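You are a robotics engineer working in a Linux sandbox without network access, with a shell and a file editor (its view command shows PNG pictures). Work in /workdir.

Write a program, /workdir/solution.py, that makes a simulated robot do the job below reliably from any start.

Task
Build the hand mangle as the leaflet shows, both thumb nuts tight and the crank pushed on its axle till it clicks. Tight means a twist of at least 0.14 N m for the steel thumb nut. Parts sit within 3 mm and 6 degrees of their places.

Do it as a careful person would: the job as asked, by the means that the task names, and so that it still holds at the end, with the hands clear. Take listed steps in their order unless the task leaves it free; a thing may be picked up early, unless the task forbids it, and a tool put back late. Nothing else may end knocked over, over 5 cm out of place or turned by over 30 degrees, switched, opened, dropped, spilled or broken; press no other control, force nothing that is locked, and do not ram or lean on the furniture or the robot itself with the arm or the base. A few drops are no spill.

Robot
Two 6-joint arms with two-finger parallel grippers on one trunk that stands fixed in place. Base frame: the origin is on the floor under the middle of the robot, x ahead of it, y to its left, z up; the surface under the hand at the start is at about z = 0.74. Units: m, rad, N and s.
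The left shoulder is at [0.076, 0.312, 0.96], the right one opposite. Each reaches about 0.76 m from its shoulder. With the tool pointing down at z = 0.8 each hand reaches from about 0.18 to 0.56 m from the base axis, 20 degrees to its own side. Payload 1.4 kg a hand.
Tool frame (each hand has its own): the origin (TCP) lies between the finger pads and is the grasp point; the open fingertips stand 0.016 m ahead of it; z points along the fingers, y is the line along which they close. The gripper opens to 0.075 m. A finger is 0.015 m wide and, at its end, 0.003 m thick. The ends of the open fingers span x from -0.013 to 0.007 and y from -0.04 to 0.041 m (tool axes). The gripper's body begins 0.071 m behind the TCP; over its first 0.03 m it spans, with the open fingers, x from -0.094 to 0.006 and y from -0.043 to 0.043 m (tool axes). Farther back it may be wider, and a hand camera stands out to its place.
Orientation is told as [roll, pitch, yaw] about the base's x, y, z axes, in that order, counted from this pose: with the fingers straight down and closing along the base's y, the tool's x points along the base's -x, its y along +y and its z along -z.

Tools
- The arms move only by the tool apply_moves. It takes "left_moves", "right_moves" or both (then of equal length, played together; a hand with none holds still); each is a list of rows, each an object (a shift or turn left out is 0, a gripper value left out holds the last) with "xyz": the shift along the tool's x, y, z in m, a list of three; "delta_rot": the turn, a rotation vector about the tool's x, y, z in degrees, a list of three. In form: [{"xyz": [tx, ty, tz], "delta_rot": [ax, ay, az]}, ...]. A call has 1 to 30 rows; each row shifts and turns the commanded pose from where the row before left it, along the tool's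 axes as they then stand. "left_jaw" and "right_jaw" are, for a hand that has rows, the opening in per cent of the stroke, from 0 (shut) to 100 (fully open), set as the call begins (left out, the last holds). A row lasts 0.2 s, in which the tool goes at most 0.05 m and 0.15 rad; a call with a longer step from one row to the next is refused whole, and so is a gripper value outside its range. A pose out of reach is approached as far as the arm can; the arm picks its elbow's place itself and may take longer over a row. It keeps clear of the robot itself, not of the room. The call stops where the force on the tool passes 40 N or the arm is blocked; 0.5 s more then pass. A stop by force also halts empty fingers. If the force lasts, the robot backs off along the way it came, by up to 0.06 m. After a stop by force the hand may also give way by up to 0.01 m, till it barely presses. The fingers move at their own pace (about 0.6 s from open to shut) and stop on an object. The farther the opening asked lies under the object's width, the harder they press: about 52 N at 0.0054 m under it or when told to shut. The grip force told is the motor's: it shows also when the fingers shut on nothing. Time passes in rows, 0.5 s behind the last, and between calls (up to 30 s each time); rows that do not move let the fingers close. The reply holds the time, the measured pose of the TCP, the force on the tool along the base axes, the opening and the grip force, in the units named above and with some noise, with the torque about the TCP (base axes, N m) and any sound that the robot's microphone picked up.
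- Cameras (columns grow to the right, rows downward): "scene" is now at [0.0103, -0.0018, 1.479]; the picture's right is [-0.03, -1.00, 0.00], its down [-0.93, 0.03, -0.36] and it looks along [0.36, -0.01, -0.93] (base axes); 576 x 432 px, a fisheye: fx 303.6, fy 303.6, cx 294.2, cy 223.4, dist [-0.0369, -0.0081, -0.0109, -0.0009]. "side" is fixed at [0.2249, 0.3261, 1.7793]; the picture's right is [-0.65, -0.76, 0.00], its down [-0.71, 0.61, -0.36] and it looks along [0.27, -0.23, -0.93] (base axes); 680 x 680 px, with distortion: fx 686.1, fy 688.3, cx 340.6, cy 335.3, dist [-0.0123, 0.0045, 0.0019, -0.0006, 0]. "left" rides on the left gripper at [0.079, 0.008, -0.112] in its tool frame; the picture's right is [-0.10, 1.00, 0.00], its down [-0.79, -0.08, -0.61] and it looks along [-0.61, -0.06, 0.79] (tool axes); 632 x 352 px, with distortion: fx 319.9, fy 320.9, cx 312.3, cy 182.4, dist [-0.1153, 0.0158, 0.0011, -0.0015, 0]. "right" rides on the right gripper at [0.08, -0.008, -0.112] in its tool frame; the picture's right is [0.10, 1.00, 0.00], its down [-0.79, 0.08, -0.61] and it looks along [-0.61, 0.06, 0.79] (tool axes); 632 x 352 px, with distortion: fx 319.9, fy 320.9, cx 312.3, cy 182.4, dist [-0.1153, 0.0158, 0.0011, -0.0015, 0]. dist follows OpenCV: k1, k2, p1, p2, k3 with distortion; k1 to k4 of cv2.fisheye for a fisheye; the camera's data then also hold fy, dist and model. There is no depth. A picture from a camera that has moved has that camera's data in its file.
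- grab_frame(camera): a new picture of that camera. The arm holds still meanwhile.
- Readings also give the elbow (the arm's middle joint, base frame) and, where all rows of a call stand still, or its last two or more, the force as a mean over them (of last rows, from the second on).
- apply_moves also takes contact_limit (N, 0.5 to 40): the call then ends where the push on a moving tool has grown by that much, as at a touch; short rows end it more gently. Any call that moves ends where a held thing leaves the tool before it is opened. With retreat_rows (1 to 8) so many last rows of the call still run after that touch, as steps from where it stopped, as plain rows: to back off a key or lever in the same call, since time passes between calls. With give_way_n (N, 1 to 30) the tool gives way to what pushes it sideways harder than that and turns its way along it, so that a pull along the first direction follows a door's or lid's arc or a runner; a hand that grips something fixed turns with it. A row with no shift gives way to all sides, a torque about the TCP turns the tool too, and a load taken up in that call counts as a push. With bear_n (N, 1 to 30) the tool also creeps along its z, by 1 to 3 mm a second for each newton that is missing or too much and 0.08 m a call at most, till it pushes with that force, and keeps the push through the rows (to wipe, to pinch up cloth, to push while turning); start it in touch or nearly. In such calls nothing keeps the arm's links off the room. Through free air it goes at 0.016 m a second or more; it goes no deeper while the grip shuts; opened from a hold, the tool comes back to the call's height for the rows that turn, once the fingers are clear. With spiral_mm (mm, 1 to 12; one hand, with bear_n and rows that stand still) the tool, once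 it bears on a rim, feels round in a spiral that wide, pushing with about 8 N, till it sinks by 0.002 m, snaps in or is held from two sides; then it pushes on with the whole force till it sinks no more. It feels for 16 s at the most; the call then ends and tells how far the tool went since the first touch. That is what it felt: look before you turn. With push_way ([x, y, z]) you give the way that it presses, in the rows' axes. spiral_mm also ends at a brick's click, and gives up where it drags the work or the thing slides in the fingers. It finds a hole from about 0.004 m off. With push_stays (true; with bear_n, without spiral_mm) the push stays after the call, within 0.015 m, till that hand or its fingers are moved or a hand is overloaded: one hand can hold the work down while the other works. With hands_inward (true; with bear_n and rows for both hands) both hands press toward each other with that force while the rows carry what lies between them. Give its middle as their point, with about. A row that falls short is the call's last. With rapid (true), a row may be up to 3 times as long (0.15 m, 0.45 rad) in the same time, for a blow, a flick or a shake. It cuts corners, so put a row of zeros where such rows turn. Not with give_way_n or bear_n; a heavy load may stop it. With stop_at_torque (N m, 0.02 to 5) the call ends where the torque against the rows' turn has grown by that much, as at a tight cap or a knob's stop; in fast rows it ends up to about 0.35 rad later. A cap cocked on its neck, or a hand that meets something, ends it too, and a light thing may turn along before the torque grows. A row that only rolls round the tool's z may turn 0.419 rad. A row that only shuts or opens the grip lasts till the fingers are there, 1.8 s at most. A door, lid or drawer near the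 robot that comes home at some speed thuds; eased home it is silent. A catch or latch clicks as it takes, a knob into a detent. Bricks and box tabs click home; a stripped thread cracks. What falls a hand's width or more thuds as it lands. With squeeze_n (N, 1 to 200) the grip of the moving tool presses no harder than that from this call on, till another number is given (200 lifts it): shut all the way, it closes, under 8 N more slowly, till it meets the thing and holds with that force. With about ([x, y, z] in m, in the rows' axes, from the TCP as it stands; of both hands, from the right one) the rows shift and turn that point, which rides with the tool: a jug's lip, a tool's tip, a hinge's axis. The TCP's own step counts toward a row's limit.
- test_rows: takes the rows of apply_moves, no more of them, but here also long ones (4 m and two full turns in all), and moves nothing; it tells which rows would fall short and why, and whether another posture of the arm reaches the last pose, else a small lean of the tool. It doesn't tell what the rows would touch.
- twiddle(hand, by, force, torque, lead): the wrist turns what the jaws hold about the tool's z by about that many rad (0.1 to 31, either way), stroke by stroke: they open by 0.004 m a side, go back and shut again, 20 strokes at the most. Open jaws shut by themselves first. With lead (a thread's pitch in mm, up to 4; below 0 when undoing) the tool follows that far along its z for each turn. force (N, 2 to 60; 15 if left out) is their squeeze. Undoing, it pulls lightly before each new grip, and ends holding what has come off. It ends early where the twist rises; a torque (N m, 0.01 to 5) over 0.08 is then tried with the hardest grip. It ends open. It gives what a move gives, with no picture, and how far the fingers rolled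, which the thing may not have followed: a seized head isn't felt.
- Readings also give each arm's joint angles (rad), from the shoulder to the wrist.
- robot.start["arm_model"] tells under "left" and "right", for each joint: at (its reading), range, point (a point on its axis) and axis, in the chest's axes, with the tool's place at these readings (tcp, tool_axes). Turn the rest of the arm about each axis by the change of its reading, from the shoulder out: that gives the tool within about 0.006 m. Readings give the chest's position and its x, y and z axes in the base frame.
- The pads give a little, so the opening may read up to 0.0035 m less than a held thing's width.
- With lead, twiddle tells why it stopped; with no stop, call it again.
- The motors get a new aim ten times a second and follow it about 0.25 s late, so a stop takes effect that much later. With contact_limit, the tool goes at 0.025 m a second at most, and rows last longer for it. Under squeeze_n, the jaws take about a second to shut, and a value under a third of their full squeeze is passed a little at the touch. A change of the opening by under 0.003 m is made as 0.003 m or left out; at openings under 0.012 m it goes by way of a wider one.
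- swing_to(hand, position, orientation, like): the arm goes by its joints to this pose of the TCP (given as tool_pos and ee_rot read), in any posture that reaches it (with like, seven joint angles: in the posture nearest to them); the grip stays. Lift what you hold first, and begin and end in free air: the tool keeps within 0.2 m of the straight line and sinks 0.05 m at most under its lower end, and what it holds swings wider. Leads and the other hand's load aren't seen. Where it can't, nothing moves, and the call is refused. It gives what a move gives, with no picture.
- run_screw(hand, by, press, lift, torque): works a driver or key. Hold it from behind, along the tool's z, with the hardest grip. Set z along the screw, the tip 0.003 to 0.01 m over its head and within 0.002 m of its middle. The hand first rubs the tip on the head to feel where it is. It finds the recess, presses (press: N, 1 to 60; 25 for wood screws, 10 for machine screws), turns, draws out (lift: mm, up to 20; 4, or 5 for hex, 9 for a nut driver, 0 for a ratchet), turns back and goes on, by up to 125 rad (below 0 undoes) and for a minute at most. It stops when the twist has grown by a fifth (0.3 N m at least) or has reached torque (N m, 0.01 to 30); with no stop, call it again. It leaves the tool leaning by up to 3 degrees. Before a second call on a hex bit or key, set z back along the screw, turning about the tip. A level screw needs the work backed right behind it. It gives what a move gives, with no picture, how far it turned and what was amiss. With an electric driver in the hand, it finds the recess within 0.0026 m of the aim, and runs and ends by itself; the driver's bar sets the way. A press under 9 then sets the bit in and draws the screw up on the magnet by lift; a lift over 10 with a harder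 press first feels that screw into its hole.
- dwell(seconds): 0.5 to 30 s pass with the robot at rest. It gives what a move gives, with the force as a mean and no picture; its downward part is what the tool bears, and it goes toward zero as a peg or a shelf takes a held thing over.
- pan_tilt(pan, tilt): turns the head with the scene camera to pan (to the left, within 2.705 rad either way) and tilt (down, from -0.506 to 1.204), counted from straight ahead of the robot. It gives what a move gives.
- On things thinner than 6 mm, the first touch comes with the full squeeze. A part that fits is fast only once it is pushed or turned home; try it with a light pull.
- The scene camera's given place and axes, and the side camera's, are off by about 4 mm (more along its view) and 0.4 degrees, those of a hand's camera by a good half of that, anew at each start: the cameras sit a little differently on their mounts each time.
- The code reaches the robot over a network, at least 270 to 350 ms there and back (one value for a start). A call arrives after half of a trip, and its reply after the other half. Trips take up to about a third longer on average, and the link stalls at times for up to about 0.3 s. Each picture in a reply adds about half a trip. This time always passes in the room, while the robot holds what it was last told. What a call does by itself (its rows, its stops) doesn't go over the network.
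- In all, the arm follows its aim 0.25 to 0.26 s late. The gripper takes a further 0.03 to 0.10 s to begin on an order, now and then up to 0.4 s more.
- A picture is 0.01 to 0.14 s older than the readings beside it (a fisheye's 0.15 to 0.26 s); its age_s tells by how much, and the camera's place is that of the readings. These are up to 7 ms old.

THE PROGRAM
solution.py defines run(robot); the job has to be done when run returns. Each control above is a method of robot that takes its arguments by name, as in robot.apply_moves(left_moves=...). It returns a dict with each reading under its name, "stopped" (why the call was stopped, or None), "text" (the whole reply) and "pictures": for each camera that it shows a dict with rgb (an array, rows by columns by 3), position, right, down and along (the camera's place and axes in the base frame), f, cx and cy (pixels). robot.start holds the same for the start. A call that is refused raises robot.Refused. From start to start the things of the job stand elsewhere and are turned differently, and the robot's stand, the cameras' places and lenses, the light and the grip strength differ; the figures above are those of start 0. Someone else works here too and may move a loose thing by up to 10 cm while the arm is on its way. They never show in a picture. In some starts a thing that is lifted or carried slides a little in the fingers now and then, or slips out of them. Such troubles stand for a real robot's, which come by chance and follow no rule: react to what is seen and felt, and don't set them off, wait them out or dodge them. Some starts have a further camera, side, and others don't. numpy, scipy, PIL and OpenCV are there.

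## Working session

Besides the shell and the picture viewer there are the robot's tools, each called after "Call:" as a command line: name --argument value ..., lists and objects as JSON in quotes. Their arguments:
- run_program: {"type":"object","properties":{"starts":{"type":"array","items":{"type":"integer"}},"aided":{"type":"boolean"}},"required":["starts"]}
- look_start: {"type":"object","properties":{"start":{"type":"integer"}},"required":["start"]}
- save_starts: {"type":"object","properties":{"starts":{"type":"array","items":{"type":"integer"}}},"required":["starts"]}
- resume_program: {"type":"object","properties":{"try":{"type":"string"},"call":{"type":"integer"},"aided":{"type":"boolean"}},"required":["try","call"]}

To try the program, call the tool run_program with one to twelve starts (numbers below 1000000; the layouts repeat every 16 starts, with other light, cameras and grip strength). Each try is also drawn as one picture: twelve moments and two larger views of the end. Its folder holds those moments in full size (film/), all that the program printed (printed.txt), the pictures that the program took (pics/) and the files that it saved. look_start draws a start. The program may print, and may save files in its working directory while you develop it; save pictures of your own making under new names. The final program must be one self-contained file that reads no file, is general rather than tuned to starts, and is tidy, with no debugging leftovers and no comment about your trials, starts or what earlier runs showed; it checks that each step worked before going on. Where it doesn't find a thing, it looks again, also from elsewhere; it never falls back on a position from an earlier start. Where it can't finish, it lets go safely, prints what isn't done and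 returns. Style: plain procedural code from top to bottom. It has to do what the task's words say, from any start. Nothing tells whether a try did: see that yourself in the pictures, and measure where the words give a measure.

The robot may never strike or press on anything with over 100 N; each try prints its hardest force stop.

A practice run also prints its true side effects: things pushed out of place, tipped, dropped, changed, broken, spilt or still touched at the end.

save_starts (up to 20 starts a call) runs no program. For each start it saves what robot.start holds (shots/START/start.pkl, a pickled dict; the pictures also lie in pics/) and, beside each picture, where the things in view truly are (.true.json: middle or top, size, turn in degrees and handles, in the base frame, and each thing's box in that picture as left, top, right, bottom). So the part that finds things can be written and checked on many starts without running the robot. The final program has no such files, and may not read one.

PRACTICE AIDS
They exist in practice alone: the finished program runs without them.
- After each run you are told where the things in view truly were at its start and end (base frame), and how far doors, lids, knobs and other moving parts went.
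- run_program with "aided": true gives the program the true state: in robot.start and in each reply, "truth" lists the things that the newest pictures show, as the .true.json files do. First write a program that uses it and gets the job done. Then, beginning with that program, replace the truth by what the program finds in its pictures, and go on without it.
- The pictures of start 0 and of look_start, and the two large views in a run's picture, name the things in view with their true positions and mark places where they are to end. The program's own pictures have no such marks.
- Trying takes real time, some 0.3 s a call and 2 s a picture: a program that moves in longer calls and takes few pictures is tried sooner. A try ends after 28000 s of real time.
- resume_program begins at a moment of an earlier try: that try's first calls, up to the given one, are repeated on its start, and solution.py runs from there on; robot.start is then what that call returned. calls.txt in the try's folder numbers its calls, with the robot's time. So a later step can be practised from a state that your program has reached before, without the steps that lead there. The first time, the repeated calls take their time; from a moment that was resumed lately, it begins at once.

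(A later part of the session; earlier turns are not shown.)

```bash
cd /workdir && sed -n 200,400p src/d_seeing.py
```

```text
            A = -adjoint(inv(M)) @ slopes[carrier_of(pic, name)]
            if name in things:
                A[:, SLOT[name]] += np.eye(6)
            # no shape is exact, so no picture pins it down better than this
            slack = .3 if name in FINGER_NAMES else .15
            blocks[name] = edge_terms(pic, body, M, i, reach), A, np.diag(spread(slack, slack / body['radius']) ** 2)
        dx = np.zeros(len(X))
        for _ in range(3):
            H, g = prior.copy(), prior @ (world['X'] - X)
            for name, (terms, A, noise) in blocks.items():
                h, b, match = edge_evidence(terms, A @ dx, reach)
                soften = np.linalg.inv(np.eye(6) + h @ noise)
                H += A.T @ soften @ h @ A
                g += A.T @ soften @ b
                matches[name] = match, terms[3].sum()
            dx = np.linalg.solve(H, g)
        X = X + dx
    return X, H, matches


def edge_maps(pic):
    """For eight directions: how clearly each pixel is on an edge that runs that way (up to 127)."""
    if 'maps' not in pic:
        smooth = cv2.GaussianBlur(np.float32(pic['rgb']), (0, 0), .8)
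        gx, gy = cv2.Sobel(smooth, -1, 1, 0) / 5.3, cv2.Sobel(smooth, -1, 0, 1) / 5.3
        xx, xy, yy = (gx * gx).sum(2), (gx * gy).sum(2), (gy * gy).sum(2)
        strength = np.clip((np.sqrt((xx + yy) / (smooth.mean(2) + 20)) - .3) / 1.2, 0, 1)
        angle = .5 * np.arctan2(2 * xy, xx - yy)
        pic['maps'] = np.stack([np.uint8(127 * strength * np.cos(angle - k * np.pi / 8) ** 8 + .5) for k in range(8)])
    return pic['maps']


def widened(pic, size):
    """The edge maps made size pixels lenient, with clutter counting against them and an empty border."""
    if ('wide', size) not in pic:
        wide = np.stack([cv2.GaussianBlur(cv2.dilate(m, np.ones((size, size))), (0, 0), size * .3) for m in edge_maps(pic)])
        pic['wide', size] = np.pad(np.int8(wide) - np.int8(.7 * wide.mean(0) + .5), ((0, 0), (1, 1), (1, 1)))
    return pic['wide', size]


def support(maps, bins, uv, weights=None):
    """The mean of the maps at the pixels, between -1 and 1."""
    u, v = np.moveaxis((uv + 1.5).astype(np.int32), -1, 0)
    return np.average(maps[bins, v.clip(0, maps.shape[1] - 1), u.clip(0, maps.shape[2] - 1)], -1, weights) / 127


def direction_bins(normal):
    return np.round(np.arctan2(normal[..., 1], normal[..., 0]) / np.pi * 8).astype(int) % 8


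def peaks(score, places, apart, count):
    """The indices of the best scores whose places lie apart."""
    score, best = score.astype(float), []
    while len(best) < count and score.max() > -np.inf:
        best.append(score.argmax())
        score[(np.abs(places - places[best[-1]]) <= apart).all(1)] = -np.inf
    return best


def likely_views(pic, names, doubt, count):
    """Twists of the camera, drawn from its doubt and bred toward those under which the shapes' edges are found."""
    posed = bodies(pic)
    seen = visible_edges(pic, posed, names)
    if not seen:
        return np.zeros((1, 6))
    rows = []
    for name, i in seen.items():
        body, M = posed[name]
        uv, normal, J, weight = edge_geometry(pic, body, M, i)
        rows.append(np.c_[move(M, body['edges'][i, :3]), J @ adjoint(inv(M)), direction_bins(normal), weight])
    rows = np.vstack(rows)
    rows = rows[np.searchsorted(np.cumsum(rows[:, 10]), np.linspace(0, rows[:, 10].sum(), 252)[1:-1])]
    C, J, bins = rows[:, :3], rows[:, 3:9], rows[:, 9].astype(int)
    rng, firmness = np.random.default_rng(0), np.linalg.inv(doubt)
    trials = rng.normal(size=(count, 6)) @ np.linalg.cholesky(doubt).T * 1.2
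    for width in (11, 9, 7, 5, 5, 3):
        maps = widened(pic, width)
        score = np.concatenate([support(maps, bins, project(pic, move(batch, C)))
                                for batch in np.array_split(inv(twist(trials)), len(trials) // 300 + 1)])
        score -= .002 * (trials @ firmness * trials).sum(1)
        best = trials[peaks(score, trials @ np.linalg.cholesky(J.T @ J / len(J) + 1e-3 * firmness), width / 5, 25)]
        step = np.linalg.cholesky(np.linalg.inv(J.T @ J / len(J) / (width / 4) ** 2 + 2 * firmness))
        trials = np.vstack([best, np.repeat(best, 40, 0) + rng.normal(size=(40 * len(best), 6)) @ step.T])
    return best[:4]


def agreement(matches, names, caution=10):
    """How well, and on how many edges, the named shapes agree with a picture."""
    rows = [matches[name] for name in names if name in matches]
    amount = sum(n for m, n in rows)
    return sum(m * n for m, n in rows) / (amount + caution + 1e-9), amount


def update(pic, names, guides, search=0):
    """Fits the filter to a picture. With search, it first tries so many views for the shapes named as guides.
    Returns the state, its covariance, the matches and the guides' agreement."""
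    starts, reaches, P = [world['X']], (5, 4, 3, 2, 1.5, 1.5), world['P']
    if search:
        A = camera_slopes(pic, carrier_of(pic, guides[0]), world['X'])
        doubt = A @ P @ A.T + np.diag(spread(.1, .1) ** 2)
        starts = world['X'] + likely_views(pic, guides, doubt, search) @ np.linalg.solve(doubt, A @ P)
    X, H, matches = max((fit_all(pic, X, names, reaches) for X in starts), key=lambda fit: agreement(fit[2], guides))
    wrong = [name for name, (match, amount) in matches.items() if match < .25 and name in things and name != 'base']
    if wrong:
        X, H, rest = fit_all(pic, X, [name for name in names if name not in wrong], (2, 1.5))
        matches.update(rest)
    P = np.linalg.inv(H)
    return X, (P + P.T) / 2, matches, agreement(matches, [name for name in guides if name not in wrong])


def take_picture(robot, name):
    hand = name if name in SIDE else None
    pic = dict(robot.grab_frame(camera=name)['pictures'][name], hand=hand, other_arm=[], matches={})
    pic.update(read=read_camera(pic), up=read_camera(pic)[2, :3])
    if hand:
        pic.update(opening=arms[hand]['opening'], other_arm=arm_bodies(OTHER[hand]))
    for hand, arm in arms.items():
        # an arm's unexplained error fades into a new one as the arm moves
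        kept, i = np.exp(-np.linalg.norm(arm['q'] - arm['seen_at']) / .6 - .02), SLOT[hand, 'drift']
        world['X'][i] *= kept
        world['P'][i] *= kept
        world['P'][:, i] *= kept
        loosen((hand, 'drift'), np.array(ARM_TERMS['drift'][1]) * 1e-3 * np.sqrt(1 - kept ** 2))
        arm['seen_at'] = arm['q']
    loosen('stand', np.array([.1, .1, 0, 0, 0, .3]) * 1e-3)
    jolt(.1)
    for thing in things.keys() - {'base'}:
        loosen(thing, spread(.1, 1))
    return pic


def digest(pic, search=0):
    """Learns from a picture, searching more widely if it does not show what was expected."""
    hand = pic['hand']
    pic.pop('view', None)
    if hand and not arms[hand]['sighted']:
        X, P, matches, (match, amount) = update(pic, FINGER_NAMES, FINGER_NAMES, 1500)
        if match > .5:
            world.update(X=X, P=P)
            arms[hand]['sighted'] = True
    names = ['board'] + [name for name in bodies(pic) if name in things]
    guides = ['board'] + [name for name in names[1:] if not things[name]['hand']]
    A = camera_slopes(pic, None, world['X'])
    unsure = np.diag(A @ world['P'] @ A.T)[3:].max() > .008 ** 2
    X, P, matches, (match, amount) = update(pic, names, guides, search or 4000 * unsure)
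    if match < .5 and amount > 80 and hand:
        calm = world['P'].copy()
        loosen('stand', np.array([12, 12, 0, 0, 0, 25]) * 1e-3)
        loosen((hand, 'zero'), spread(8, 15))
        wider = update(pic, names, guides, 4000)
        if wider[3][0] > match + .1:
            X, P, matches, (match, amount) = wider
        world['P'] = calm
    pic.update(matches=matches, match=match, sound=match > .35 or amount <= 80)
    if pic['sound']:
        world.update(X=X, P=P)
    pic['view'] = camera(pic)
    return pic
```

```bash
cd /workdir && cat src/e_moving.py
```

```text
# ---------------------------------------------------------------- keeping clear

def balls(points, radius):
    points = np.reshape(points, (-1, 3))
    return np.c_[points, np.full(len(points), radius * MM)]


BODY_BALLS = np.vstack([
    balls(grid(np.linspace(-84, -3, 6), np.linspace(-35, 35, 6), [-77]) * MM, 12),
    balls(grid([-72, -44, -16], [-22, 0, 22], [-98]) * MM, 24), balls(grid([-44], [0], [-125]) * MM, 38),
    balls(grid([-44], [0], [-165, -220]) * MM, 54), balls(grid(np.arange(0, 70, 16), [0], [-122]) * MM, 17),
    balls(grid([82], [0], [-120]) * MM, 25)])
FINGER_BALLS = {s: np.vstack([balls(skin(FINGERS[s]['pieces'][:1], 4.5), 0), balls(skin(FINGERS[s]['pieces'][1:], 11), 1)])
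                for s in BOTH}


def finger_balls(opening):
    return np.vstack([FINGER_BALLS[s] + [0, s * opening / 2, 0, 0] for s in BOTH])


def hand_balls(opening):
    return np.vstack([BODY_BALLS, finger_balls(opening)])


def laden_balls(hand):
    name, B = held(hand), hand_balls(arms[hand]['opening'])
    return np.vstack([B, balls(move(own_pose(name), SKIN[KINDS[name]]), 0)]) if name else B


def arm_bodies(hand, q=None):
    """An arm's shapes, posed on the board."""
    T, elbow = tool(hand, q), chain(hand, arms[hand]['q'] if q is None else q)[0]
    fingers = [(FINGERS[s], T @ shift(EY * s * arms[hand]['opening'] / 2)) for s in BOTH]
    return [(PALM, T), (WRIST, T), (FOREARM, stand() @ elbow), *fingers]


def arm_zone(hand, q=None):
    """The room that the other arm has to leave to this one."""
    return [(HAND_ZONE, tool(hand, q)), arm_bodies(hand, q)[2]]


def obstacles(hand):
    """All that a hand has to keep clear of, but the other arm."""
    posed = dict(room=(ROOM, table()), trunk=(TRUNK, stand()), board=(SHAPES['board'], at()))
    posed.update({name: (shape_of(name), where(name)) for name, thing in things.items() if thing['hand'] != hand})
    if len(things) < len(KINDS):
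        posed.update({name: (shape_of(name), T) for name, T in lost().items()}, unknown=(UNKNOWN, at()))
    return list(posed.values())


def clearance(T, B, posed, far=.03):
    """For each pose T: the gap between the balls B, carried by it, and the posed shapes (at most far)."""
    if np.size(T) / 16 * len(B) > 3e5:
        halves = np.array_split(np.reshape(T, (-1, 4, 4)), 2)
        return np.concatenate([clearance(half, B, posed, far) for half in halves]).reshape(np.shape(T)[:-2])
    P = np.ascontiguousarray(move(np.reshape(T, (-1, 4, 4)), B[:, :3]).reshape(-1, 3).T, np.float32)
    radius = np.tile(B[:, 3], len(P.T) // len(B)).astype(np.float32)
    gap = np.full(len(radius), far)

    def near(i, V):
        low, high = V.min(0) - far, V.max(0) + far
        for k in (2, 1, 0):
            i = i[np.abs(P[k, i] - (low[k] + high[k]) / 2) < (high[k] - low[k]) / 2 + radius[i]]
        return i

    everywhere = np.arange(len(radius))
    for body, M in posed:
        some = near(everywhere, move(M, body['V']))
        for c in body['pieces'] if len(some) else ():
            i = near(some, move(M, c['V']))
            gap[i] = np.minimum(gap[i], outside([c], move(inv(M), P[:, i].T)) - radius[i])
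    return gap.reshape(np.shape(T)[:-2] + (len(B),)).min(-1)


# ---------------------------------------------------------------- moving the arms
# The joints are soft and have friction, so each trails its command by a lag that depends on the way it last moved.

WIND_UP = np.array([8, 20, 20, 14, 10, 10]) * 1e-3
WEIGHTS = dict(frame=1.7, lower_roller=3.3, upper_roller=3.4, bar=1.)


class Stopped(Exception):
    """A move ended early."""


def note(reply):
    for hand, arm in arms.items():
        arm.update(q=inverse(hand, read_tool(reply, hand))[0], opening=reply[hand + '_opening'])
    world['clicks'] += 'click' in str(reply.get('heard'))
    return reply


def strides(hand, path):
    T = forward(hand, path)
    return untwist(inv(T[:-1]) @ T[1:])


def lengths(steps, shift_per_row, turn_per_row):
    return np.maximum(np.linalg.norm(steps[:, :3], axis=1) / shift_per_row, np.linalg.norm(steps[:, 3:], axis=1) / turn_per_row)


def between(path, s):
    return np.array([np.interp(s, np.arange(len(path)), column) for column in np.transpose(path)]).T


def rows_along(hand, path):
    """Rows that take the command along a path. The robot rounds each row, and the next one makes up for that."""
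    T, rows = forward(hand, arms[hand]['aim']), []
    for goal in forward(hand, path):
        x = untwist(inv(T) @ goal)
        xyz, degrees = x[:3].round(4), (x[3:] / DEG).round(2)
        rows.append(dict(xyz=xyz.tolist(), delta_rot=degrees.tolist()))
        T = T @ twist(np.r_[xyz, degrees * DEG])
    arms[hand]['aim'] = inverse(hand, T)[0]
    return rows


def play(robot, aims, **options):
    """Commands joint angles, a row at a time; aims holds a path for each hand that moves."""
    paths = {hand: np.vstack([arms[hand]['aim'], np.clip(path, Q_LOW + .005, Q_HIGH - .005)]) for hand, path in aims.items()}
    cuts = np.max([lengths(strides(hand, path), .045, .14) for hand, path in paths.items()], axis=0).astype(int) + 1
    s = np.cumsum(np.repeat(1 / cuts, cuts))
    for first in range(0, len(s), 30):
        rows = {hand + '_moves': rows_along(hand, between(path, s[first:first + 30])) for hand, path in paths.items()}
        reply = note(robot.apply_moves(**rows, **options))
        if reply['stopped']:
            for hand in aims:
                lose_aim(hand)
            raise Stopped(reply['stopped'])
    return reply


def play_together(robot, paths):
    count = max(len(path) for path in paths.values())
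    return play(robot, {hand: between(path, np.linspace(0, len(path) - 1, count)) for hand, path in paths.items()})


def relax(hand):
    """The command under which the arm stays where it is without pressing on anything."""
    return arms[hand]['q'] - arms[hand]['lag'].mean(0)


def burden(hand, q):
    """What to add to the command for the arm to bear the thing that it holds."""
    name = held(hand)
    if not name:
        return 0
    return jacobian(hand, q, move(own_pose(name), shape_of(name)['mid']))[..., 2, :] * WEIGHTS.get(KINDS[name], .4) / STIFFNESS


def lose_aim(hand):
    arms[hand].update(aim=relax(hand) + burden(hand, arms[hand]['q']), adrift=True)


def regain_aim(robot, hand):
    """After a call that moved the command by itself, sets it anew. The hand has to be in free air."""
    arm = arms[hand]
    if arm['adrift']:
        T = forward(hand, arm['aim'])
        note(robot.swing_to(hand=hand, position=T[:3, 3].tolist(), like=np.insert(arm['aim'], 2, 0).tolist(),
                            orientation=Rotation.from_matrix((T @ DOWN)[:3, :3]).as_euler('xyz').tolist()))
        arm['adrift'] = False


def paced(hand, corners, speed=.03):
    """Rows along straight lines in the joints, with a gentle start and end; speed is in m a row."""
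    dense = between(corners, np.linspace(0, len(corners) - 1, 20 * len(corners) - 19))
    s = np.r_[0, np.cumsum(lengths(strides(hand, dense), speed, speed * 4.2) + 1e-9)]
    count = int(s[-1]) + 2
    pace = np.cumsum(np.minimum(np.minimum(np.arange(count), np.arange(count)[::-1]) + 1, 2))
    return between(dense, np.interp(pace / pace[-1] * s[-1], s, np.arange(len(dense))))


def ahead_of(hand, path):
    """The commands under which the readings follow the path; also each joint's last way and how far it went so."""
    arm = arms[hand]
    way = (arm['aim'] > relax(hand) + burden(hand, arm['q'])).astype(int)
    turned_at, extreme, aims = arm['q'].copy(), arm['q'].copy(), []
    for q in path:
        onward = (q - extreme) * (2 * way - 1)
        turning = onward < -1e-3
        way = np.where(turning, 1 - way, way)
        turned_at, extreme = np.where(turning, extreme, turned_at), np.where(turning | (onward > 0), q, extreme)
        aims.append(q - arm['lag'][way, np.arange(6)])
    return np.array(aims) + burden(hand, path), way, np.abs(extreme - turned_at)


def glide(robot, hand, path, free=True, **options):
    """Leads the readings along the path. From a move in free air it learns the joints' lag."""
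    arm = arms[hand]
    if (np.minimum(path - Q_LOW, Q_HIGH - path) < -.04).any():
        raise Stopped('out of reach')
    aims, way, run = ahead_of(hand, path)
    play(robot, {hand: np.vstack([aims, aims[-1]])}, **options)
    if free:
        if np.abs(arm['q'] - path[-1]).max() > .08:
            lose_aim(hand)
            raise Stopped('off course')
        j = np.flatnonzero(run > .7 * WIND_UP)
        usual = np.array([SAG + DRAG, SAG - DRAG])[way[j], j]
        arm['lag'][way[j], j] = np.clip((arm['q'] - arm['aim'] + burden(hand, arm['q']))[j], usual - .02, usual + .02)


def line(hand, start, end, step):
    """The joints' rows for a straight move of the tool."""
    x = untwist(inv(start) @ end)
    count = int(lengths(x[None], step, step * 6)[0]) + 1
    return joints(hand, start @ twist(np.outer(np.arange(1, count + 1) / count, x)))[0]


def run_up(hand, T, way, run):
    """A path that ends with a straight run to T along the way, and in which every joint arrives with its known lag."""
    start = shift(-way * run) @ T
    first, second, last = joints(hand, np.array([shift(-way * .009) @ start, start, T]))[0]
    sense = np.where(last - second > -1e-3, 1, -1)
    wound = second - sense * np.maximum(sense * (second - first), WIND_UP - np.abs(last - second))
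    return np.vstack([paced(hand, [arms[hand]['q'], wound], .012), between([wound, second], [.33, .67, 1]),
                      line(hand, start, T, max(.003, run / 6))])


def raised(q, angle):
    """The arm lifted at the shoulder, the tool still pointing about the same way."""
    return np.clip(q + np.multiply.outer(angle, [0, -1, 0, 1, 0, 0]), Q_LOW + .05, Q_HIGH - .05)


def sampled(hand, corners, step):
    """Joint angles along straight lines in the joints, the tool going about step from one to the next."""
    dense = between(corners, np.linspace(0, len(corners) - 1, 20 * len(corners) - 19))
    s = np.r_[0, np.cumsum(lengths(strides(hand, dense), step, step * 8) + 1e-9)]
    return between(dense, np.interp(np.linspace(0, s[-1], int(s[-1]) + 3), s, np.arange(len(dense))))


def way_costs(hand, ways, step):
    """What each way costs, by its length and by how near it comes to anything."""
    runs, B = [sampled(hand, way, step) for way in ways], laden_balls(hand)
    T = tool(hand, np.vstack(runs))
    gaps = clearance(T, np.vstack([B[:len(BODY_BALLS)], B[len(BODY_BALLS)::2]]), obstacles(hand) + arm_zone(OTHER[hand]))
    return np.array([step * (1 + 2 * (np.maximum(.028 - gap, 0) / .01) ** 2).sum() + max(min(gap[0], gap[-1], .012) - gap.min(), 0) / .004
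                     for gap in np.split(gaps, np.cumsum([len(run) for run in runs])[:-1])])


def route(hand, goal):
    """Corners of the cheapest clear way in the joints from here to the goal."""
    q, lifts = arms[hand]['q'], np.array([0, .08, .17, .28, .42, .6])
    ways = np.array([[q, raised(q, a), raised(goal, b), goal] for a, b in grid(lifts, lifts) if abs(a - b) < .45])
    ways = ways[np.argsort(way_costs(hand, ways, .04))[:6]]
    return ways[way_costs(hand, ways, .008).argmin()]


def park_pose(hand):
    return inverse(hand, at(300, 520 * SIDE[hand], 1010) @ turn(EZ, .6 * SIDE[hand]) @ turn(EY, -.3) @ DOWN)[0]


def park(robot, hand):
    if np.abs(arms[hand]['q'] - park_pose(hand)).max() > .2:
        regain_aim(robot, hand)
        glide(robot, hand, paced(hand, route(hand, park_pose(hand))))


def travel(robot, hand, goal):
    """Takes a hand to the joint angles goal. The other one makes way, unless it is at work."""
    if not arms[OTHER[hand]]['busy'] and not held(OTHER[hand]):
        park(robot, OTHER[hand])
    regain_aim(robot, hand)
    glide(robot, hand, paced(hand, route(hand, goal)))


def jaw(hand, opening):
    return {hand + '_jaw': float(np.clip(opening / .075, 0, 1) * 100)}


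def set_jaws(robot, hand, opening, rows=2, **options):
    return play(robot, {hand: [arms[hand]['aim']] * rows}, **jaw(hand, opening), **options)


def straight(robot, hand, T, step=.012, **options):
    glide(robot, hand, line(hand, tool(hand), T, step), False, **options)


def miss(hand, T, point=(0, 0, 0)):
    """How far a point of the tool is from where it would be at the tool pose T."""
    return move(tool(hand), point) - move(T, point)


def arrive(robot, hand, T):
    """Comes to T along the fingers, and does so again while the readings show the fingertips beside it."""
    for _ in range(3):
        glide(robot, hand, run_up(hand, T, T[:3, 2], .02))
        if np.linalg.norm(np.cross(miss(hand, T, .01 * EZ), T[:3, 2])) < .0015:
            break


def pressing(hand, q, force, point=(0, 0, 0)):
    """What to add to the command at the joint angles q for a point of the tool to press with a force (board's axes)."""
    return force @ stand()[:3, :3] @ jacobian(hand, q, point)[..., :3, :] / STIFFNESS


def pushing(hand, T, force, point=(0, 0, 0), step=.005):
    """The commands for a straight move to T at whose end a point of the tool presses with a force."""
    aims = ahead_of(hand, line(hand, tool(hand), T, step))[0]
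    aims = aims[np.minimum(np.arange(max(len(aims), 4) + 1), len(aims) - 1)] + pressing(hand, arms[hand]['q'], force, point)
    return aims + np.outer([.75, .5, .25] + [0] * (len(aims) - 3), arms[hand]['aim'] - aims[0])


# ---------------------------------------------------------------- looking from somewhere

def viewpoints(hand, target, distance, posed):
    """Places from which a hand's camera has a point in the part of its picture that the fingers leave free.
    Returns their tool poses and joint angles, how well each can be taken, and bearing, elevation, distance and pan."""
    toward = target - move(stand(), [.06, .3 * SIDE[hand], .96])
    looks = grid(np.arange(-80, 81, 20) * DEG, np.array([15, 28, 41, 55, 70]) * DEG, [.85, 1, 1.25], np.array([0, -22, 22]) * DEG)
    aside, elevation, far, pan = looks.T
    sight = turn(EZ, np.arctan2(toward[1], toward[0]) + aside) @ turn(EY, elevation) @ pose(np.array([[0, 0, 1], [1, 0, 0], [0, 1, 0]]))
    T = shift(target) @ sight @ shift(np.outer(-far * distance, EZ)) @ turn(EY, pan) @ turn(EX, -15 * DEG) @ inv(arms[hand]['eye'])
    q, room = joints(hand, T, False)
    near = np.argsort(-room)[:max((room > .05).sum(), 10)]
    gap = clearance(T[near], np.vstack([hand_balls(arms[hand]['opening']), finger_balls(0)]), posed)
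    worth = 30 * np.minimum(room[near] - .15, 0) + 300 * (gap - .03) - 50 * ((room[near] < .05) | (gap < .012))
    return T[near], q[near], worth - .1 * np.abs(q[near] - arms[hand]['q']).sum(1), looks[near]


def look_from(robot, hand, q):
    """Takes an empty hand to the joint angles q and shuts the fingers, which then hide least, once they have been sighted."""
    travel(robot, hand, q)
    opening = 0 if arms[hand]['sighted'] else .075
    if abs(arms[hand]['opening'] - opening) > .01:
        set_jaws(robot, hand, opening, 4)


def view(robot, target, distance=.25, hands=tuple(SIDE), askew=0):
    """Looks at a point from a good place; askew (rad) asks for a view more from one side."""
    best = []
    for hand in hands:
        T, q, worth, looks = viewpoints(hand, target, distance, obstacles(hand))
        aside, elevation, far, pan = looks.T
        rays = target + unit((T @ arms[hand]['eye'])[:, :3, 3] - target)[:, None] * np.arange(.05, .2, .01)[:, None]
        score = (worth + 80 * clearance(shift(rays), balls(np.zeros(3), 0), obstacles(hand), .012).min(1) -
                 (aside - askew) ** 2 - 3 * (elevation - 55 * DEG) ** 2 - 8 * (far - 1) ** 2 - 4 * pan ** 2 -
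                 2 * np.linalg.norm(target - move(stand(), [.06, .3 * SIDE[hand], .75])))
        best.append((score.max(), hand, q[score.argmax()]))
    score, hand, q = max(best, key=lambda option: option[0])
    look_from(robot, hand, q)
    return look(robot, hand)


def imagined(hand, T):
    """Stands in for the picture that a hand would take with its tool at T."""
    view = T @ arms[hand]['eye']
    return dict(arms[hand]['lens'], hand=hand, view=view, up=view[2, :3], other_arm=arm_bodies(OTHER[hand]),
                opening=arms[hand]['opening'] if held(hand) else 0)


def telling_points(name):
    """The points of a thing whose places matter: of a round one, those on its axis."""
    V, axis = shape_of(name)['V'], AXIS.get(KINDS[name])
    return V if axis is None else np.outer(V @ axis, axis)


def vantage(hand, name, target, known, posed):
    """Where a hand's camera adds most to what is known of a thing's twist: that view's score, and the joint angles."""
    T, q, worth, looks = viewpoints(hand, target, .22 + shape_of(name)['radius'] / 3, posed)
    V = telling_points(name)
    A = np.concatenate([np.broadcast_to(np.eye(3), (len(V), 3, 3)), np.cross(np.eye(3)[:, None], V).transpose(1, 2, 0)], 2)
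    lever, prior = np.einsum('nij,nik->jk', A, A) / len(V), np.diag(spread(4, 100) ** -2.)
    chosen = peaks(worth - 3 * looks[:, 2], looks * [1, 1, 0, 1], .3, 40)
    doubts = [np.trace(np.linalg.solve(prior + (known + insight(imagined(hand, T[i]), name)) / 4, lever)) for i in chosen]
    score = .3 * worth[chosen] - np.log(doubts)
    return score.max(), q[chosen[score.argmax()]]
```

```bash
cd /workdir && cat src/f_planning.py src/g_start.py
```

```text
# ---------------------------------------------------------------- where the parts go, and how to hold them

def pair(kind, z, x=0, flip=0):
    return [(kind, at(x, STUD_Y, z)), (kind, at(-x, -STUD_Y, z) @ turn(EZ, flip))]


# The leaflet's steps, in their order.
SEATS = [('pan', at(z=BASE_TOP)), *pair('frame', BASE_TOP, flip=np.pi), *pair('lower_bearing', 44),
         ('lower_roller', at(z=64.5)), ('upper_roller', at(z=98.5)), *pair('upper_bearing', 100.4), *pair('buffer', 119),
         ('bar', at(z=135)), *pair('nut', 149, STUD_X), ('apron', at(SOCKET_X, 0, BASE_TOP)), ('crank', at(0, -117, 98.5))]
# How far before its seat a part first meets its guides, and how far before it the fingers may let go (mm).
ENTRY = dict(pan=6, frame=136, lower_bearing=72, lower_roller=57.5, upper_roller=23.5, upper_bearing=15.6, buffer=9,
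             bar=23, nut=9, apron=14, crank=21)
LET_GO = dict(pan=(0, 3), lower_bearing=(0, 10, 22, 36), upper_bearing=(0, 4, 7), nut=(8,), crank=(8,))
SYMMETRY = dict(dict.fromkeys(('pan', 'lower_bearing', 'upper_bearing', 'bar', 'apron'), turns(EZ, 2)),
                frame=turns(EZ, 1), crank=turns(EZ, 1), nut=turns(EZ, 24), upper_roller=turns(EY, 36),
                lower_roller=products(turns(EZ, 2), turns(EY, 36)),
                buffer=products(turns(EZ, 24), about(8 * MM * EZ, turns(EX, 2))))
# A pinch: its point, the line that the fingers close along, the width there, and how much less it is liked.
BEARING_PINCHES = ([((x, 0, z), EY, 26, (z - 9) / 30 + abs(x) / 40) for x in (-5, 0, 5) for z in (9, 12, 15, 18)] +
                   [((0, y, z), EX, 26, .2 + (z - 9) / 30) for y in (-10, 10) for z in (9, 12, 15)])
ROLLER_PINCHES = [((0, y, 0), EX, 34, abs(y) / 120) for y in range(-60, 61, 20)]
PINCHES = dict(
    pan=[((0, y, z), EX, 55.6, abs(y) / 200 + z / 100) for y in range(-60, 61, 20) for z in (12, 16)],
    frame=[((0, 0, z), EX, 56, .1) for z in (60, 80)] + [((x, 0, z), EY, 15.6, 0) for x in (-18, 18) for z in (55, 70, 82)],
    lower_bearing=BEARING_PINCHES, upper_bearing=BEARING_PINCHES, lower_roller=ROLLER_PINCHES, upper_roller=ROLLER_PINCHES,
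    buffer=[((0, 0, z), EY, 20.2, (z - 8) / 20) for z in (8, 10, 12)] + [((0, 0, 8), EZ, 16, .2)],
    bar=[((0, y, z), EX, 54, abs(y) / 150) for y in range(-60, 61, 20) for z in (7, 10)],
    nut=[((0, 0, z), EY, 24, (z - 11) / 30) for z in (11, 13)] + [((0, 0, 8.5), EZ, 17, .3)],
    apron=[((0, y, 51.6), turn(EY, a * DEG)[:3, 0], 39.6, abs(y) / 200 + abs(a) / 100)
           for y in range(-60, 61, 20) for a in (-28, -20, -12, 0, 12, 20, 28)] + [((0, y, 25), EX, 12, .3) for y in (-42, 42)] +
          [((x, y, 51.6), EZ, 8.2, .6) for x in (-15, 15) for y in range(-66, 67, 33)],
    crank=[((0, -15, z), EY, 6.7, .1) for z in (-25, -35)] + [((0, -10.5, 0), EY, 21, .3)] +
          [((0, y, -60), EZ, 24, .1) for y in (-32, -45)] + [((0, -10, 0), EX, 24, 0), ((0, -15, -35), EX, 23.2, 0)],
    board=[((-125, y, z), EY, 42.6, z / 20) for y in ROLLER_JIGS for z in (8.5, 9.5, 10.5, 11.5)] +
          [((x, APRON_JIG, z), EY, 26.8, z / 20) for x in (-27, -15) for z in (8.5, 10, 11.5)])
PINCH_AT, OPEN_WIDER, RELEASE_WIDER = 10 * MM, 14 * MM, 7 * MM
HANDLE_ROOM = box((-95, 30), (APRON_JIG - 32, APRON_JIG + 32), (0, 60), 'brown')
grasp_lists = {}


def grasps(kind):
    """The tool poses in a shape's frame at which the fingers fit round it, with widths and dislikes."""
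    if kind not in grasp_lists:
        rows = []
        for point, axis, width, dislike in PINCHES[kind]:
            ways = products(bend(EY, axis), turns(EY, 36), turns(EZ, 2))
            G = at(*point) @ ways @ shift(-PINCH_AT * EZ)
            fits = np.min([clearance(G @ shift(-back * EZ), hand_balls(min(width * MM + OPEN_WIDER, .075)),
                                     [(SHAPES[kind], at())], .005) for back in (0, .015)], axis=0) > .002
            fits &= clearance(G, finger_balls(width * MM + .002), [(SHAPES[kind], at())], .005) > -.0005
            rows += [(g, width * MM, dislike) for g in G[fits]]
        grasp_lists[kind] = [np.array(column) for column in zip(*rows)]
    return grasp_lists[kind]


def way_in(kind):
    return EY if kind == 'crank' else -EZ


def seat_poses(kind, seat):
    return seat @ (turns(EY, 24) if kind == 'crank' else SYMMETRY[kind])


def ease(hand, T, openings, posed, later=None):
    """Rates runs of tool poses T[run, step]: 1 for ample reach and room, below 0 where it can't be done.
    With later, the board is thought of as moved by that pose."""
    room = joints(hand, T if later is None else later @ T, False)[1].min(1)
    score = np.minimum(room - .03, 0) - 1
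    for step in range(T.shape[1]):
        live = (room > .03) & (score > 0 if step else True)
        for opening in np.unique(openings[live, step]):
            i = np.flatnonzero(live & (openings[:, step] == opening))
            gap = clearance(T[i, step], BODY_BALLS, posed, .01) / .01
            gap[gap > 0] = np.minimum(gap[gap > 0], clearance(T[i[gap > 0], step], finger_balls(opening), posed, .004) / .004)
            score[i] = np.minimum(score[i], gap) if step else np.minimum(gap, (room[i] - .03) / .12)
    return score


def pick_ease(hand, T, width, posed, later=None):
    """Rates taking hold at the tool poses T: coming in along the fingers, and lifting."""
    runs = np.stack([T, T @ at(z=-25), at(z=25) @ T], 1)
    return ease(hand, runs, np.minimum(width[:, None] + [OPEN_WIDER, OPEN_WIDER, 0], .075), posed, later)


def seat_ease(hand, kind, T, width, posed, later=None):
    """Rates the tool poses T at a part's seat, and tells how far before the seat to let go."""
    scores, drops, way = [], np.array(LET_GO.get(kind, [0])) * MM, way_in(kind)
    for drop in drops:
        end, entry = shift(-way * drop) @ T, shift(-way * (ENTRY[kind] + 14) * MM) @ T
        runs = np.stack([end, end @ at(z=-25), shift(-way * (ENTRY[kind] * MM + drop) / 2) @ T, entry], 1)
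        score = ease(hand, runs, width[:, None] + [RELEASE_WIDER, RELEASE_WIDER, 0, 0], posed, later)
        scores.append(np.where(score > 0, score * (1 - drop / .05), score))
    return np.max(scores, axis=0), drops[np.argmax(scores, axis=0)]


def surroundings(but, later=None, built=0):
    """The obstacles but some; with built, as they will be when so many steps are done."""
    back = at() if later is None else inv(later)
    posed = [(ROOM, back @ table()), (TRUNK, back @ stand())] + [(SHAPES['board'], at())] * ('board' not in but)
    done = [kind for kind, seat in SEATS[:built]]
    posed += [(shape_of(name), own_pose(name)) for name, thing in things.items() if name not in but and not thing['hand']
              and (thing['seat'] is not None or KINDS[name] not in done or KINDS[name] == KINDS[but[0]])]
    return posed + [(SHAPES[kind], own_pose('base') @ seat) for kind, seat in SEATS[len(built_in()):built]]


def pick_table(hand, name, later=None):
    """For each grasp: its rating where the thing lies now, and the best of its like tool poses."""
    G, width, dislike = grasps(KINDS[name])
    T = (own_pose(name) @ SYMMETRY[KINDS[name]])[None] @ G[:, None]
    score = np.full(T.shape[:2], -1.)
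    down = T[..., 2, 2] < -.2
    score[down] = pick_ease(hand, T[down], np.broadcast_to(width[:, None], down.shape)[down], surroundings([name], later), later)
    best = (score - .2 * strain(hand, T, later)).argmax(1)
    return score[np.arange(len(G)), best], T[np.arange(len(G)), best]


def strain(hand, T, later=None):
    """How far the wrist is from its middle, and the tool from pointing down."""
    q = joints(hand, T if later is None else later @ T, False)[0]
    return .15 * q[..., 5] ** 2 + .3 * (q[..., 4] - np.pi / 2) ** 2 + 1 + T[..., 2, 2]


def seat_table(hand, name, step, later=None):
    """For each grasp: its rating at the step's seat, the best of its like tool poses, and the gap to let go at."""
    kind, seat = SEATS[step]
    G, width, dislike = grasps(kind)
    T = seat_poses(kind, own_pose('base') @ seat)[None] @ G[:, None]
    score, drop = np.full(T.shape[:2], -1.), np.zeros(T.shape[:2])
    down = T[..., 2, 2] < dict(nut=-.995, apron=.1).get(kind, -.2)
    score[down], drop[down] = seat_ease(hand, kind, T[down], np.broadcast_to(width[:, None], down.shape)[down],
                                        surroundings([name], later, step), later)
    best = np.arange(len(G)), (score - .2 * strain(hand, T, later)).argmax(1)
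    return score[best], T[best], drop[best]


def together(*scores):
    low = np.min(scores, axis=0)
    return np.where(low > 0, np.sqrt(np.abs(low)) + .3 * np.mean(scores, axis=0), low - 5)


def direct_plan(name, step, later=None):
    """The best way to take a thing from where it lies straight to the step's seat."""
    G, width, dislike = grasps(KINDS[name])
    plans = []
    for hand in SIDE:
        taking, take = pick_table(hand, name, later)
        setting, goal, drop = seat_table(hand, name, step, later)
        score = together(taking, setting) - .5 * dislike - .1 * strain(hand, goal, later) - .05 * strain(hand, take, later)
        j = score.argmax()
        plans.append(dict(score=score[j], hand=hand, take=inv(own_pose(name)) @ take[j], width=width[j],
                          goal=goal[j], grasp=G[j], drop=drop[j]))
    return max(plans, key=lambda plan: plan['score'])


def grounded(kind, T):
    return shift(-((T[..., 2, :3] @ SHAPES[kind]['V'].T).min(-1) + T[..., 2, 3])[..., None] * EZ) @ T


def rests(kind):
    """The poses in which a shape stands firmly on a flat top, the usual one first."""
    tipped = dict(crank=[90], apron=[0, 73.9, -73.9]).get(kind, [])
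    T = grounded(kind, np.array([*turn(EY, np.array(tipped + [0, 90, 180, 270]) * DEG), *turn(EX, [np.pi / 2, -np.pi / 2])]))
    P = move(T, SKIN[kind])
    aside = np.where(P[..., 2:] < .0016, (P - P.mean(1, keepdims=True)) @ turns(EZ, 12)[:, :3, 0].T, -1).max(1).min(1)
    return T[(aside > .14 * P[..., 2].mean(1)) | (np.arange(len(T)) == 0)]


def flat_ease(T, width):
    """Rates tool poses by the hand's room over a flat top at height 0."""
    def room(B):
        return (T[..., 2, :3] @ B[:, :3].T + T[..., 2, 3:] - B[:, 3]).min(-1)
    fingers = room(balls([finger['V'] for finger in FINGERS.values()], 0)) - np.abs(T[..., 2, 1]) * (width + OPEN_WIDER) / 2
    return np.minimum(np.minimum(room(BODY_BALLS) / .01, fingers / .004), 1)


def reach_ease(hand, T, later=None):
    room = joints(hand, T if later is None else later @ T, False)[1]
    return np.minimum((room - .06) / .15, 1)


def free_places(name, rest):
    """Poses on the board in which a thing would lie well clear of the others."""
    kind = KINDS[name]
    centred = shift(-move(rest, SHAPES[kind]['mid']) * [1, 1, 0])
    T = products(shift(grid(np.arange(-200, 61, 32), np.arange(-330, 320, 32), [0]) * MM), turns(EZ, 12), centred)
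    points = move(rest, SKIN[kind][::len(SKIN[kind]) // 50 + 1])
    P = move(T, points) / MM
    T = T[((P[..., 0] > BOARD_X[0] + 20) & (P[..., 0] < BOARD_X[1] - 5) & (P[..., 1] > BOARD_Y[0] + 10) & (P[..., 1] < BOARD_Y[1] - 10)).all(1)]
    others = [(dict(SHAPES['board'], pieces=SHAPES['board']['pieces'][1:] + [HANDLE_ROOM]), at())] + surroundings([name])[3:]
    gap = clearance(T, balls(points, 0), others, .025)
    return T[gap > .01], gap[gap > .01] / .025


def staging_plan(name, step, later=None):
    """The best way to lay a thing down anew so that it can go to its seat from there, or be set upright."""
    kind = KINDS[name]
    G, width, dislike = grasps(kind)
    tilts = np.array([0, -10, 10, -20, 20] if SHAPES[kind]['radius'] < .03 else [0]) * DEG
    R = rests(kind)
    # put_down[rest, tilt, grasp]: the tool's pose as the thing, tilted about the line of the pinch, touches the top
    put_down = grounded(kind, R[:, None, None] @ G @ turn(EY, tilts)[:, None] @ inv(G)) @ G
    putting = np.minimum(flat_ease(put_down, width), np.where(np.abs(put_down[..., 2, 1]) < .6, 1 - np.abs(tilts)[:, None] * 1.8, -1))
    lying = flat_ease(R[:, None] @ G, width)
    taking, take = zip(*(pick_table(hand, name) for hand in SIDE))
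    setting = np.array([seat_table(hand, name, step, later)[0] for hand in SIDE])
    hands, plans = list(SIDE), []
    for r, rest in enumerate(R):
        onward = together(*np.broadcast_arrays(lying[r], setting))
        if r:
            onward = np.maximum(onward - 1, together(lying[r], putting[0].max(0)) - 2.6)
        now = together(*np.broadcast_arrays(np.array(taking), putting[r].max(0))) - .5 * dislike
        if now.max() < -4 or onward.max() < -4:
            continue
        places, roomy = free_places(name, rest)
        ranked = []
        for liking, poses, moved in ((now, put_down[r, putting[r].argmax(0), np.arange(len(G))], None), (onward - .5 * dislike, rest @ G, later)):
            options = [(h, j) for h in range(2) for j in peaks(liking[h], np.c_[G[:, :3, 1:3].reshape(-1, 6), G[:, :3, 3] * 10], .2, 7) if liking[h, j] > -4]
            T = np.array([places @ poses[j] for h, j in options])
            score = np.array([liking[h, j] + 1.5 * reach_ease(hands[h], t, moved) - .1 * strain(hands[h], t, moved) for (h, j), t in zip(options, T)])
            ranked.append((np.array(options)[score.argmax(0)], T[score.argmax(0), np.arange(len(places))], score.max(0)))
        (first, goal, a), (second, again, b) = ranked
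        far = np.linalg.norm(places[:, :3, 3] - middle(name), axis=1)
        total = a + .7 * b + .5 * roomy - .6 * far
        for i in peaks(total, places[:, :2, [0, 3]].reshape(-1, 4) * [.05, 1, .05, 1], .02, 25):
            (h, j), (k, m) = first[i], second[i]
            here = pick_ease(hands[h], at(z=1) @ goal[i][None], width[[j]], surroundings([name]))[0]
            next_time = pick_ease(hands[k], again[i][None], width[[m]], surroundings([name], later), later)[0]
            plans.append(dict(score=total[i] + together(here) + .2 * together(next_time), possible=here > 0, hand=hands[h],
                              take=inv(own_pose(name)) @ take[h][j], width=width[j], goal=goal[i], grasp=G[j], rest=places[i] @ rest))
    return max((plan for plan in plans if plan['possible']), key=lambda plan: plan['score'], default=None)


def handle_plan(hand, later, but=()):
    """The best hold on a jig for one hand to move the board by later, with some things thought away."""
    G, width, dislike = grasps('board')
    own = np.flatnonzero((G[:, 1, 3] * SIDE[hand] > 0) & (G[:, 2, 2] < -.2))
    G, width = G[own], width[own]
    runs, openings = np.stack([G, G @ at(z=-25), G], 1), width[:, None] + [OPEN_WIDER, OPEN_WIDER, 0]
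    scores = [ease(hand, runs, openings, surroundings([*but, 'board'], moved), moved) for moved in (None, later)]
    # the command has to lead the soft wrist by much, and must still be within the joints' range
    q = joints(hand, np.array([G, later @ G]), False)[0]
    lead = pressing(hand, q, 12 * (unit(move(later, G[0, :3, 3]) - G[0, :3, 3]) + EZ))
    spare = np.minimum(np.minimum(q + lead - Q_LOW, Q_HIGH - q - lead).min((0, 2)), 0)
    j = (together(*scores) - dislike[own] + 3 * spare - np.abs(lead).max((0, 2))).argmax()
    return dict(score=together(*scores)[j], take=G[j], width=width[j])


# ---------------------------------------------------------------- finding the kit

JIG_PLACES = dict(
    frame_1=at(FRAME_JIGS[0], 195) @ turn(EZ, np.pi / 2), frame_2=at(FRAME_JIGS[1], 195) @ turn(EZ, np.pi / 2),
    lower_roller=at(-65, ROLLER_JIGS[0], 17) @ turn(EZ, -np.pi / 2), upper_roller=at(-65, ROLLER_JIGS[1], 17) @ turn(EZ, -np.pi / 2),
    bar=at(*BAR_JIG, 8))


def find_board(robot):
    """Finds the board with the head camera."""
    for tilt in (1.1, .95, 1.2):
        note(robot.pan_tilt(pan=0, tilt=tilt))
        note(robot.dwell(seconds=.5))
        pic = take_picture(robot, 'scene')
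        forget('head', spread(4, 8))
        forget('stand', np.array([60, 80, 4, .1, .1, 100]) * 1e-3)
        put('base', at(), spread(.01, .01))
        for name, T in JIG_PLACES.items():
            put(name, T, spread(1, 15) * ON_FLAT)
        if digest(pic, 20000)['match'] > .35:
            return True
    return False


SURVEY = np.array([(x, y, 0) for x, y in ((-60, 140), (-110, 290), (-245, 310), (-245, 170), (-245, 20), (-70, -130), (-245, -130),
                                          (-245, -270), (-245, -390), (-100, -385), (30, -400), (70, -260))]) * MM


def survey(robot):
    """Looks over the whole board, left hand first."""
    for target in SURVEY:
        view(robot, target, .22 if target[0] < -.1 else .26, ['left' if target[1] > -.05 else 'right'])
    return True


def find(robot, name):
    """Looks round until a thing is found, beginning where it was last."""
    beside = np.array([[-.1, .43, 0], [-.1, -.47, 0], [.11, -.4, 0], [.09, .2, 0], [.09, -.1, 0]])
    targets = np.vstack([SURVEY, move(table(), beside)])
    if name in world['last']:
        last = move(world['last'][name], shape_of(name)['mid'])
        targets = np.vstack([[last] * 2, targets[np.argsort(np.linalg.norm(targets - last, axis=1))]])
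    for count, target in enumerate([*targets, *targets]):
        askew = .6 * (-1) ** (count + count // len(targets))
        vote = discover(name, album)
        if .05 < vote < .7:
            place = middle(name)
            del things[name]
            view(robot, place, .19 + SHAPES[KINDS[name]]['radius'] / 2, askew=askew)
            vote = discover(name, album)
        if vote > (.35 if count < len(targets) else .2):
            return True
        things.pop(name, None)
        view(robot, target, .24, askew=askew)
    return False


def find_all(robot):
    """Finds the things whose place is not known, the large ones first. Tells whether all are found."""
    return all([name in things or find(robot, name) for name in sorted(KINDS, key=lambda name: -shape_of(name)['radius'])])
```

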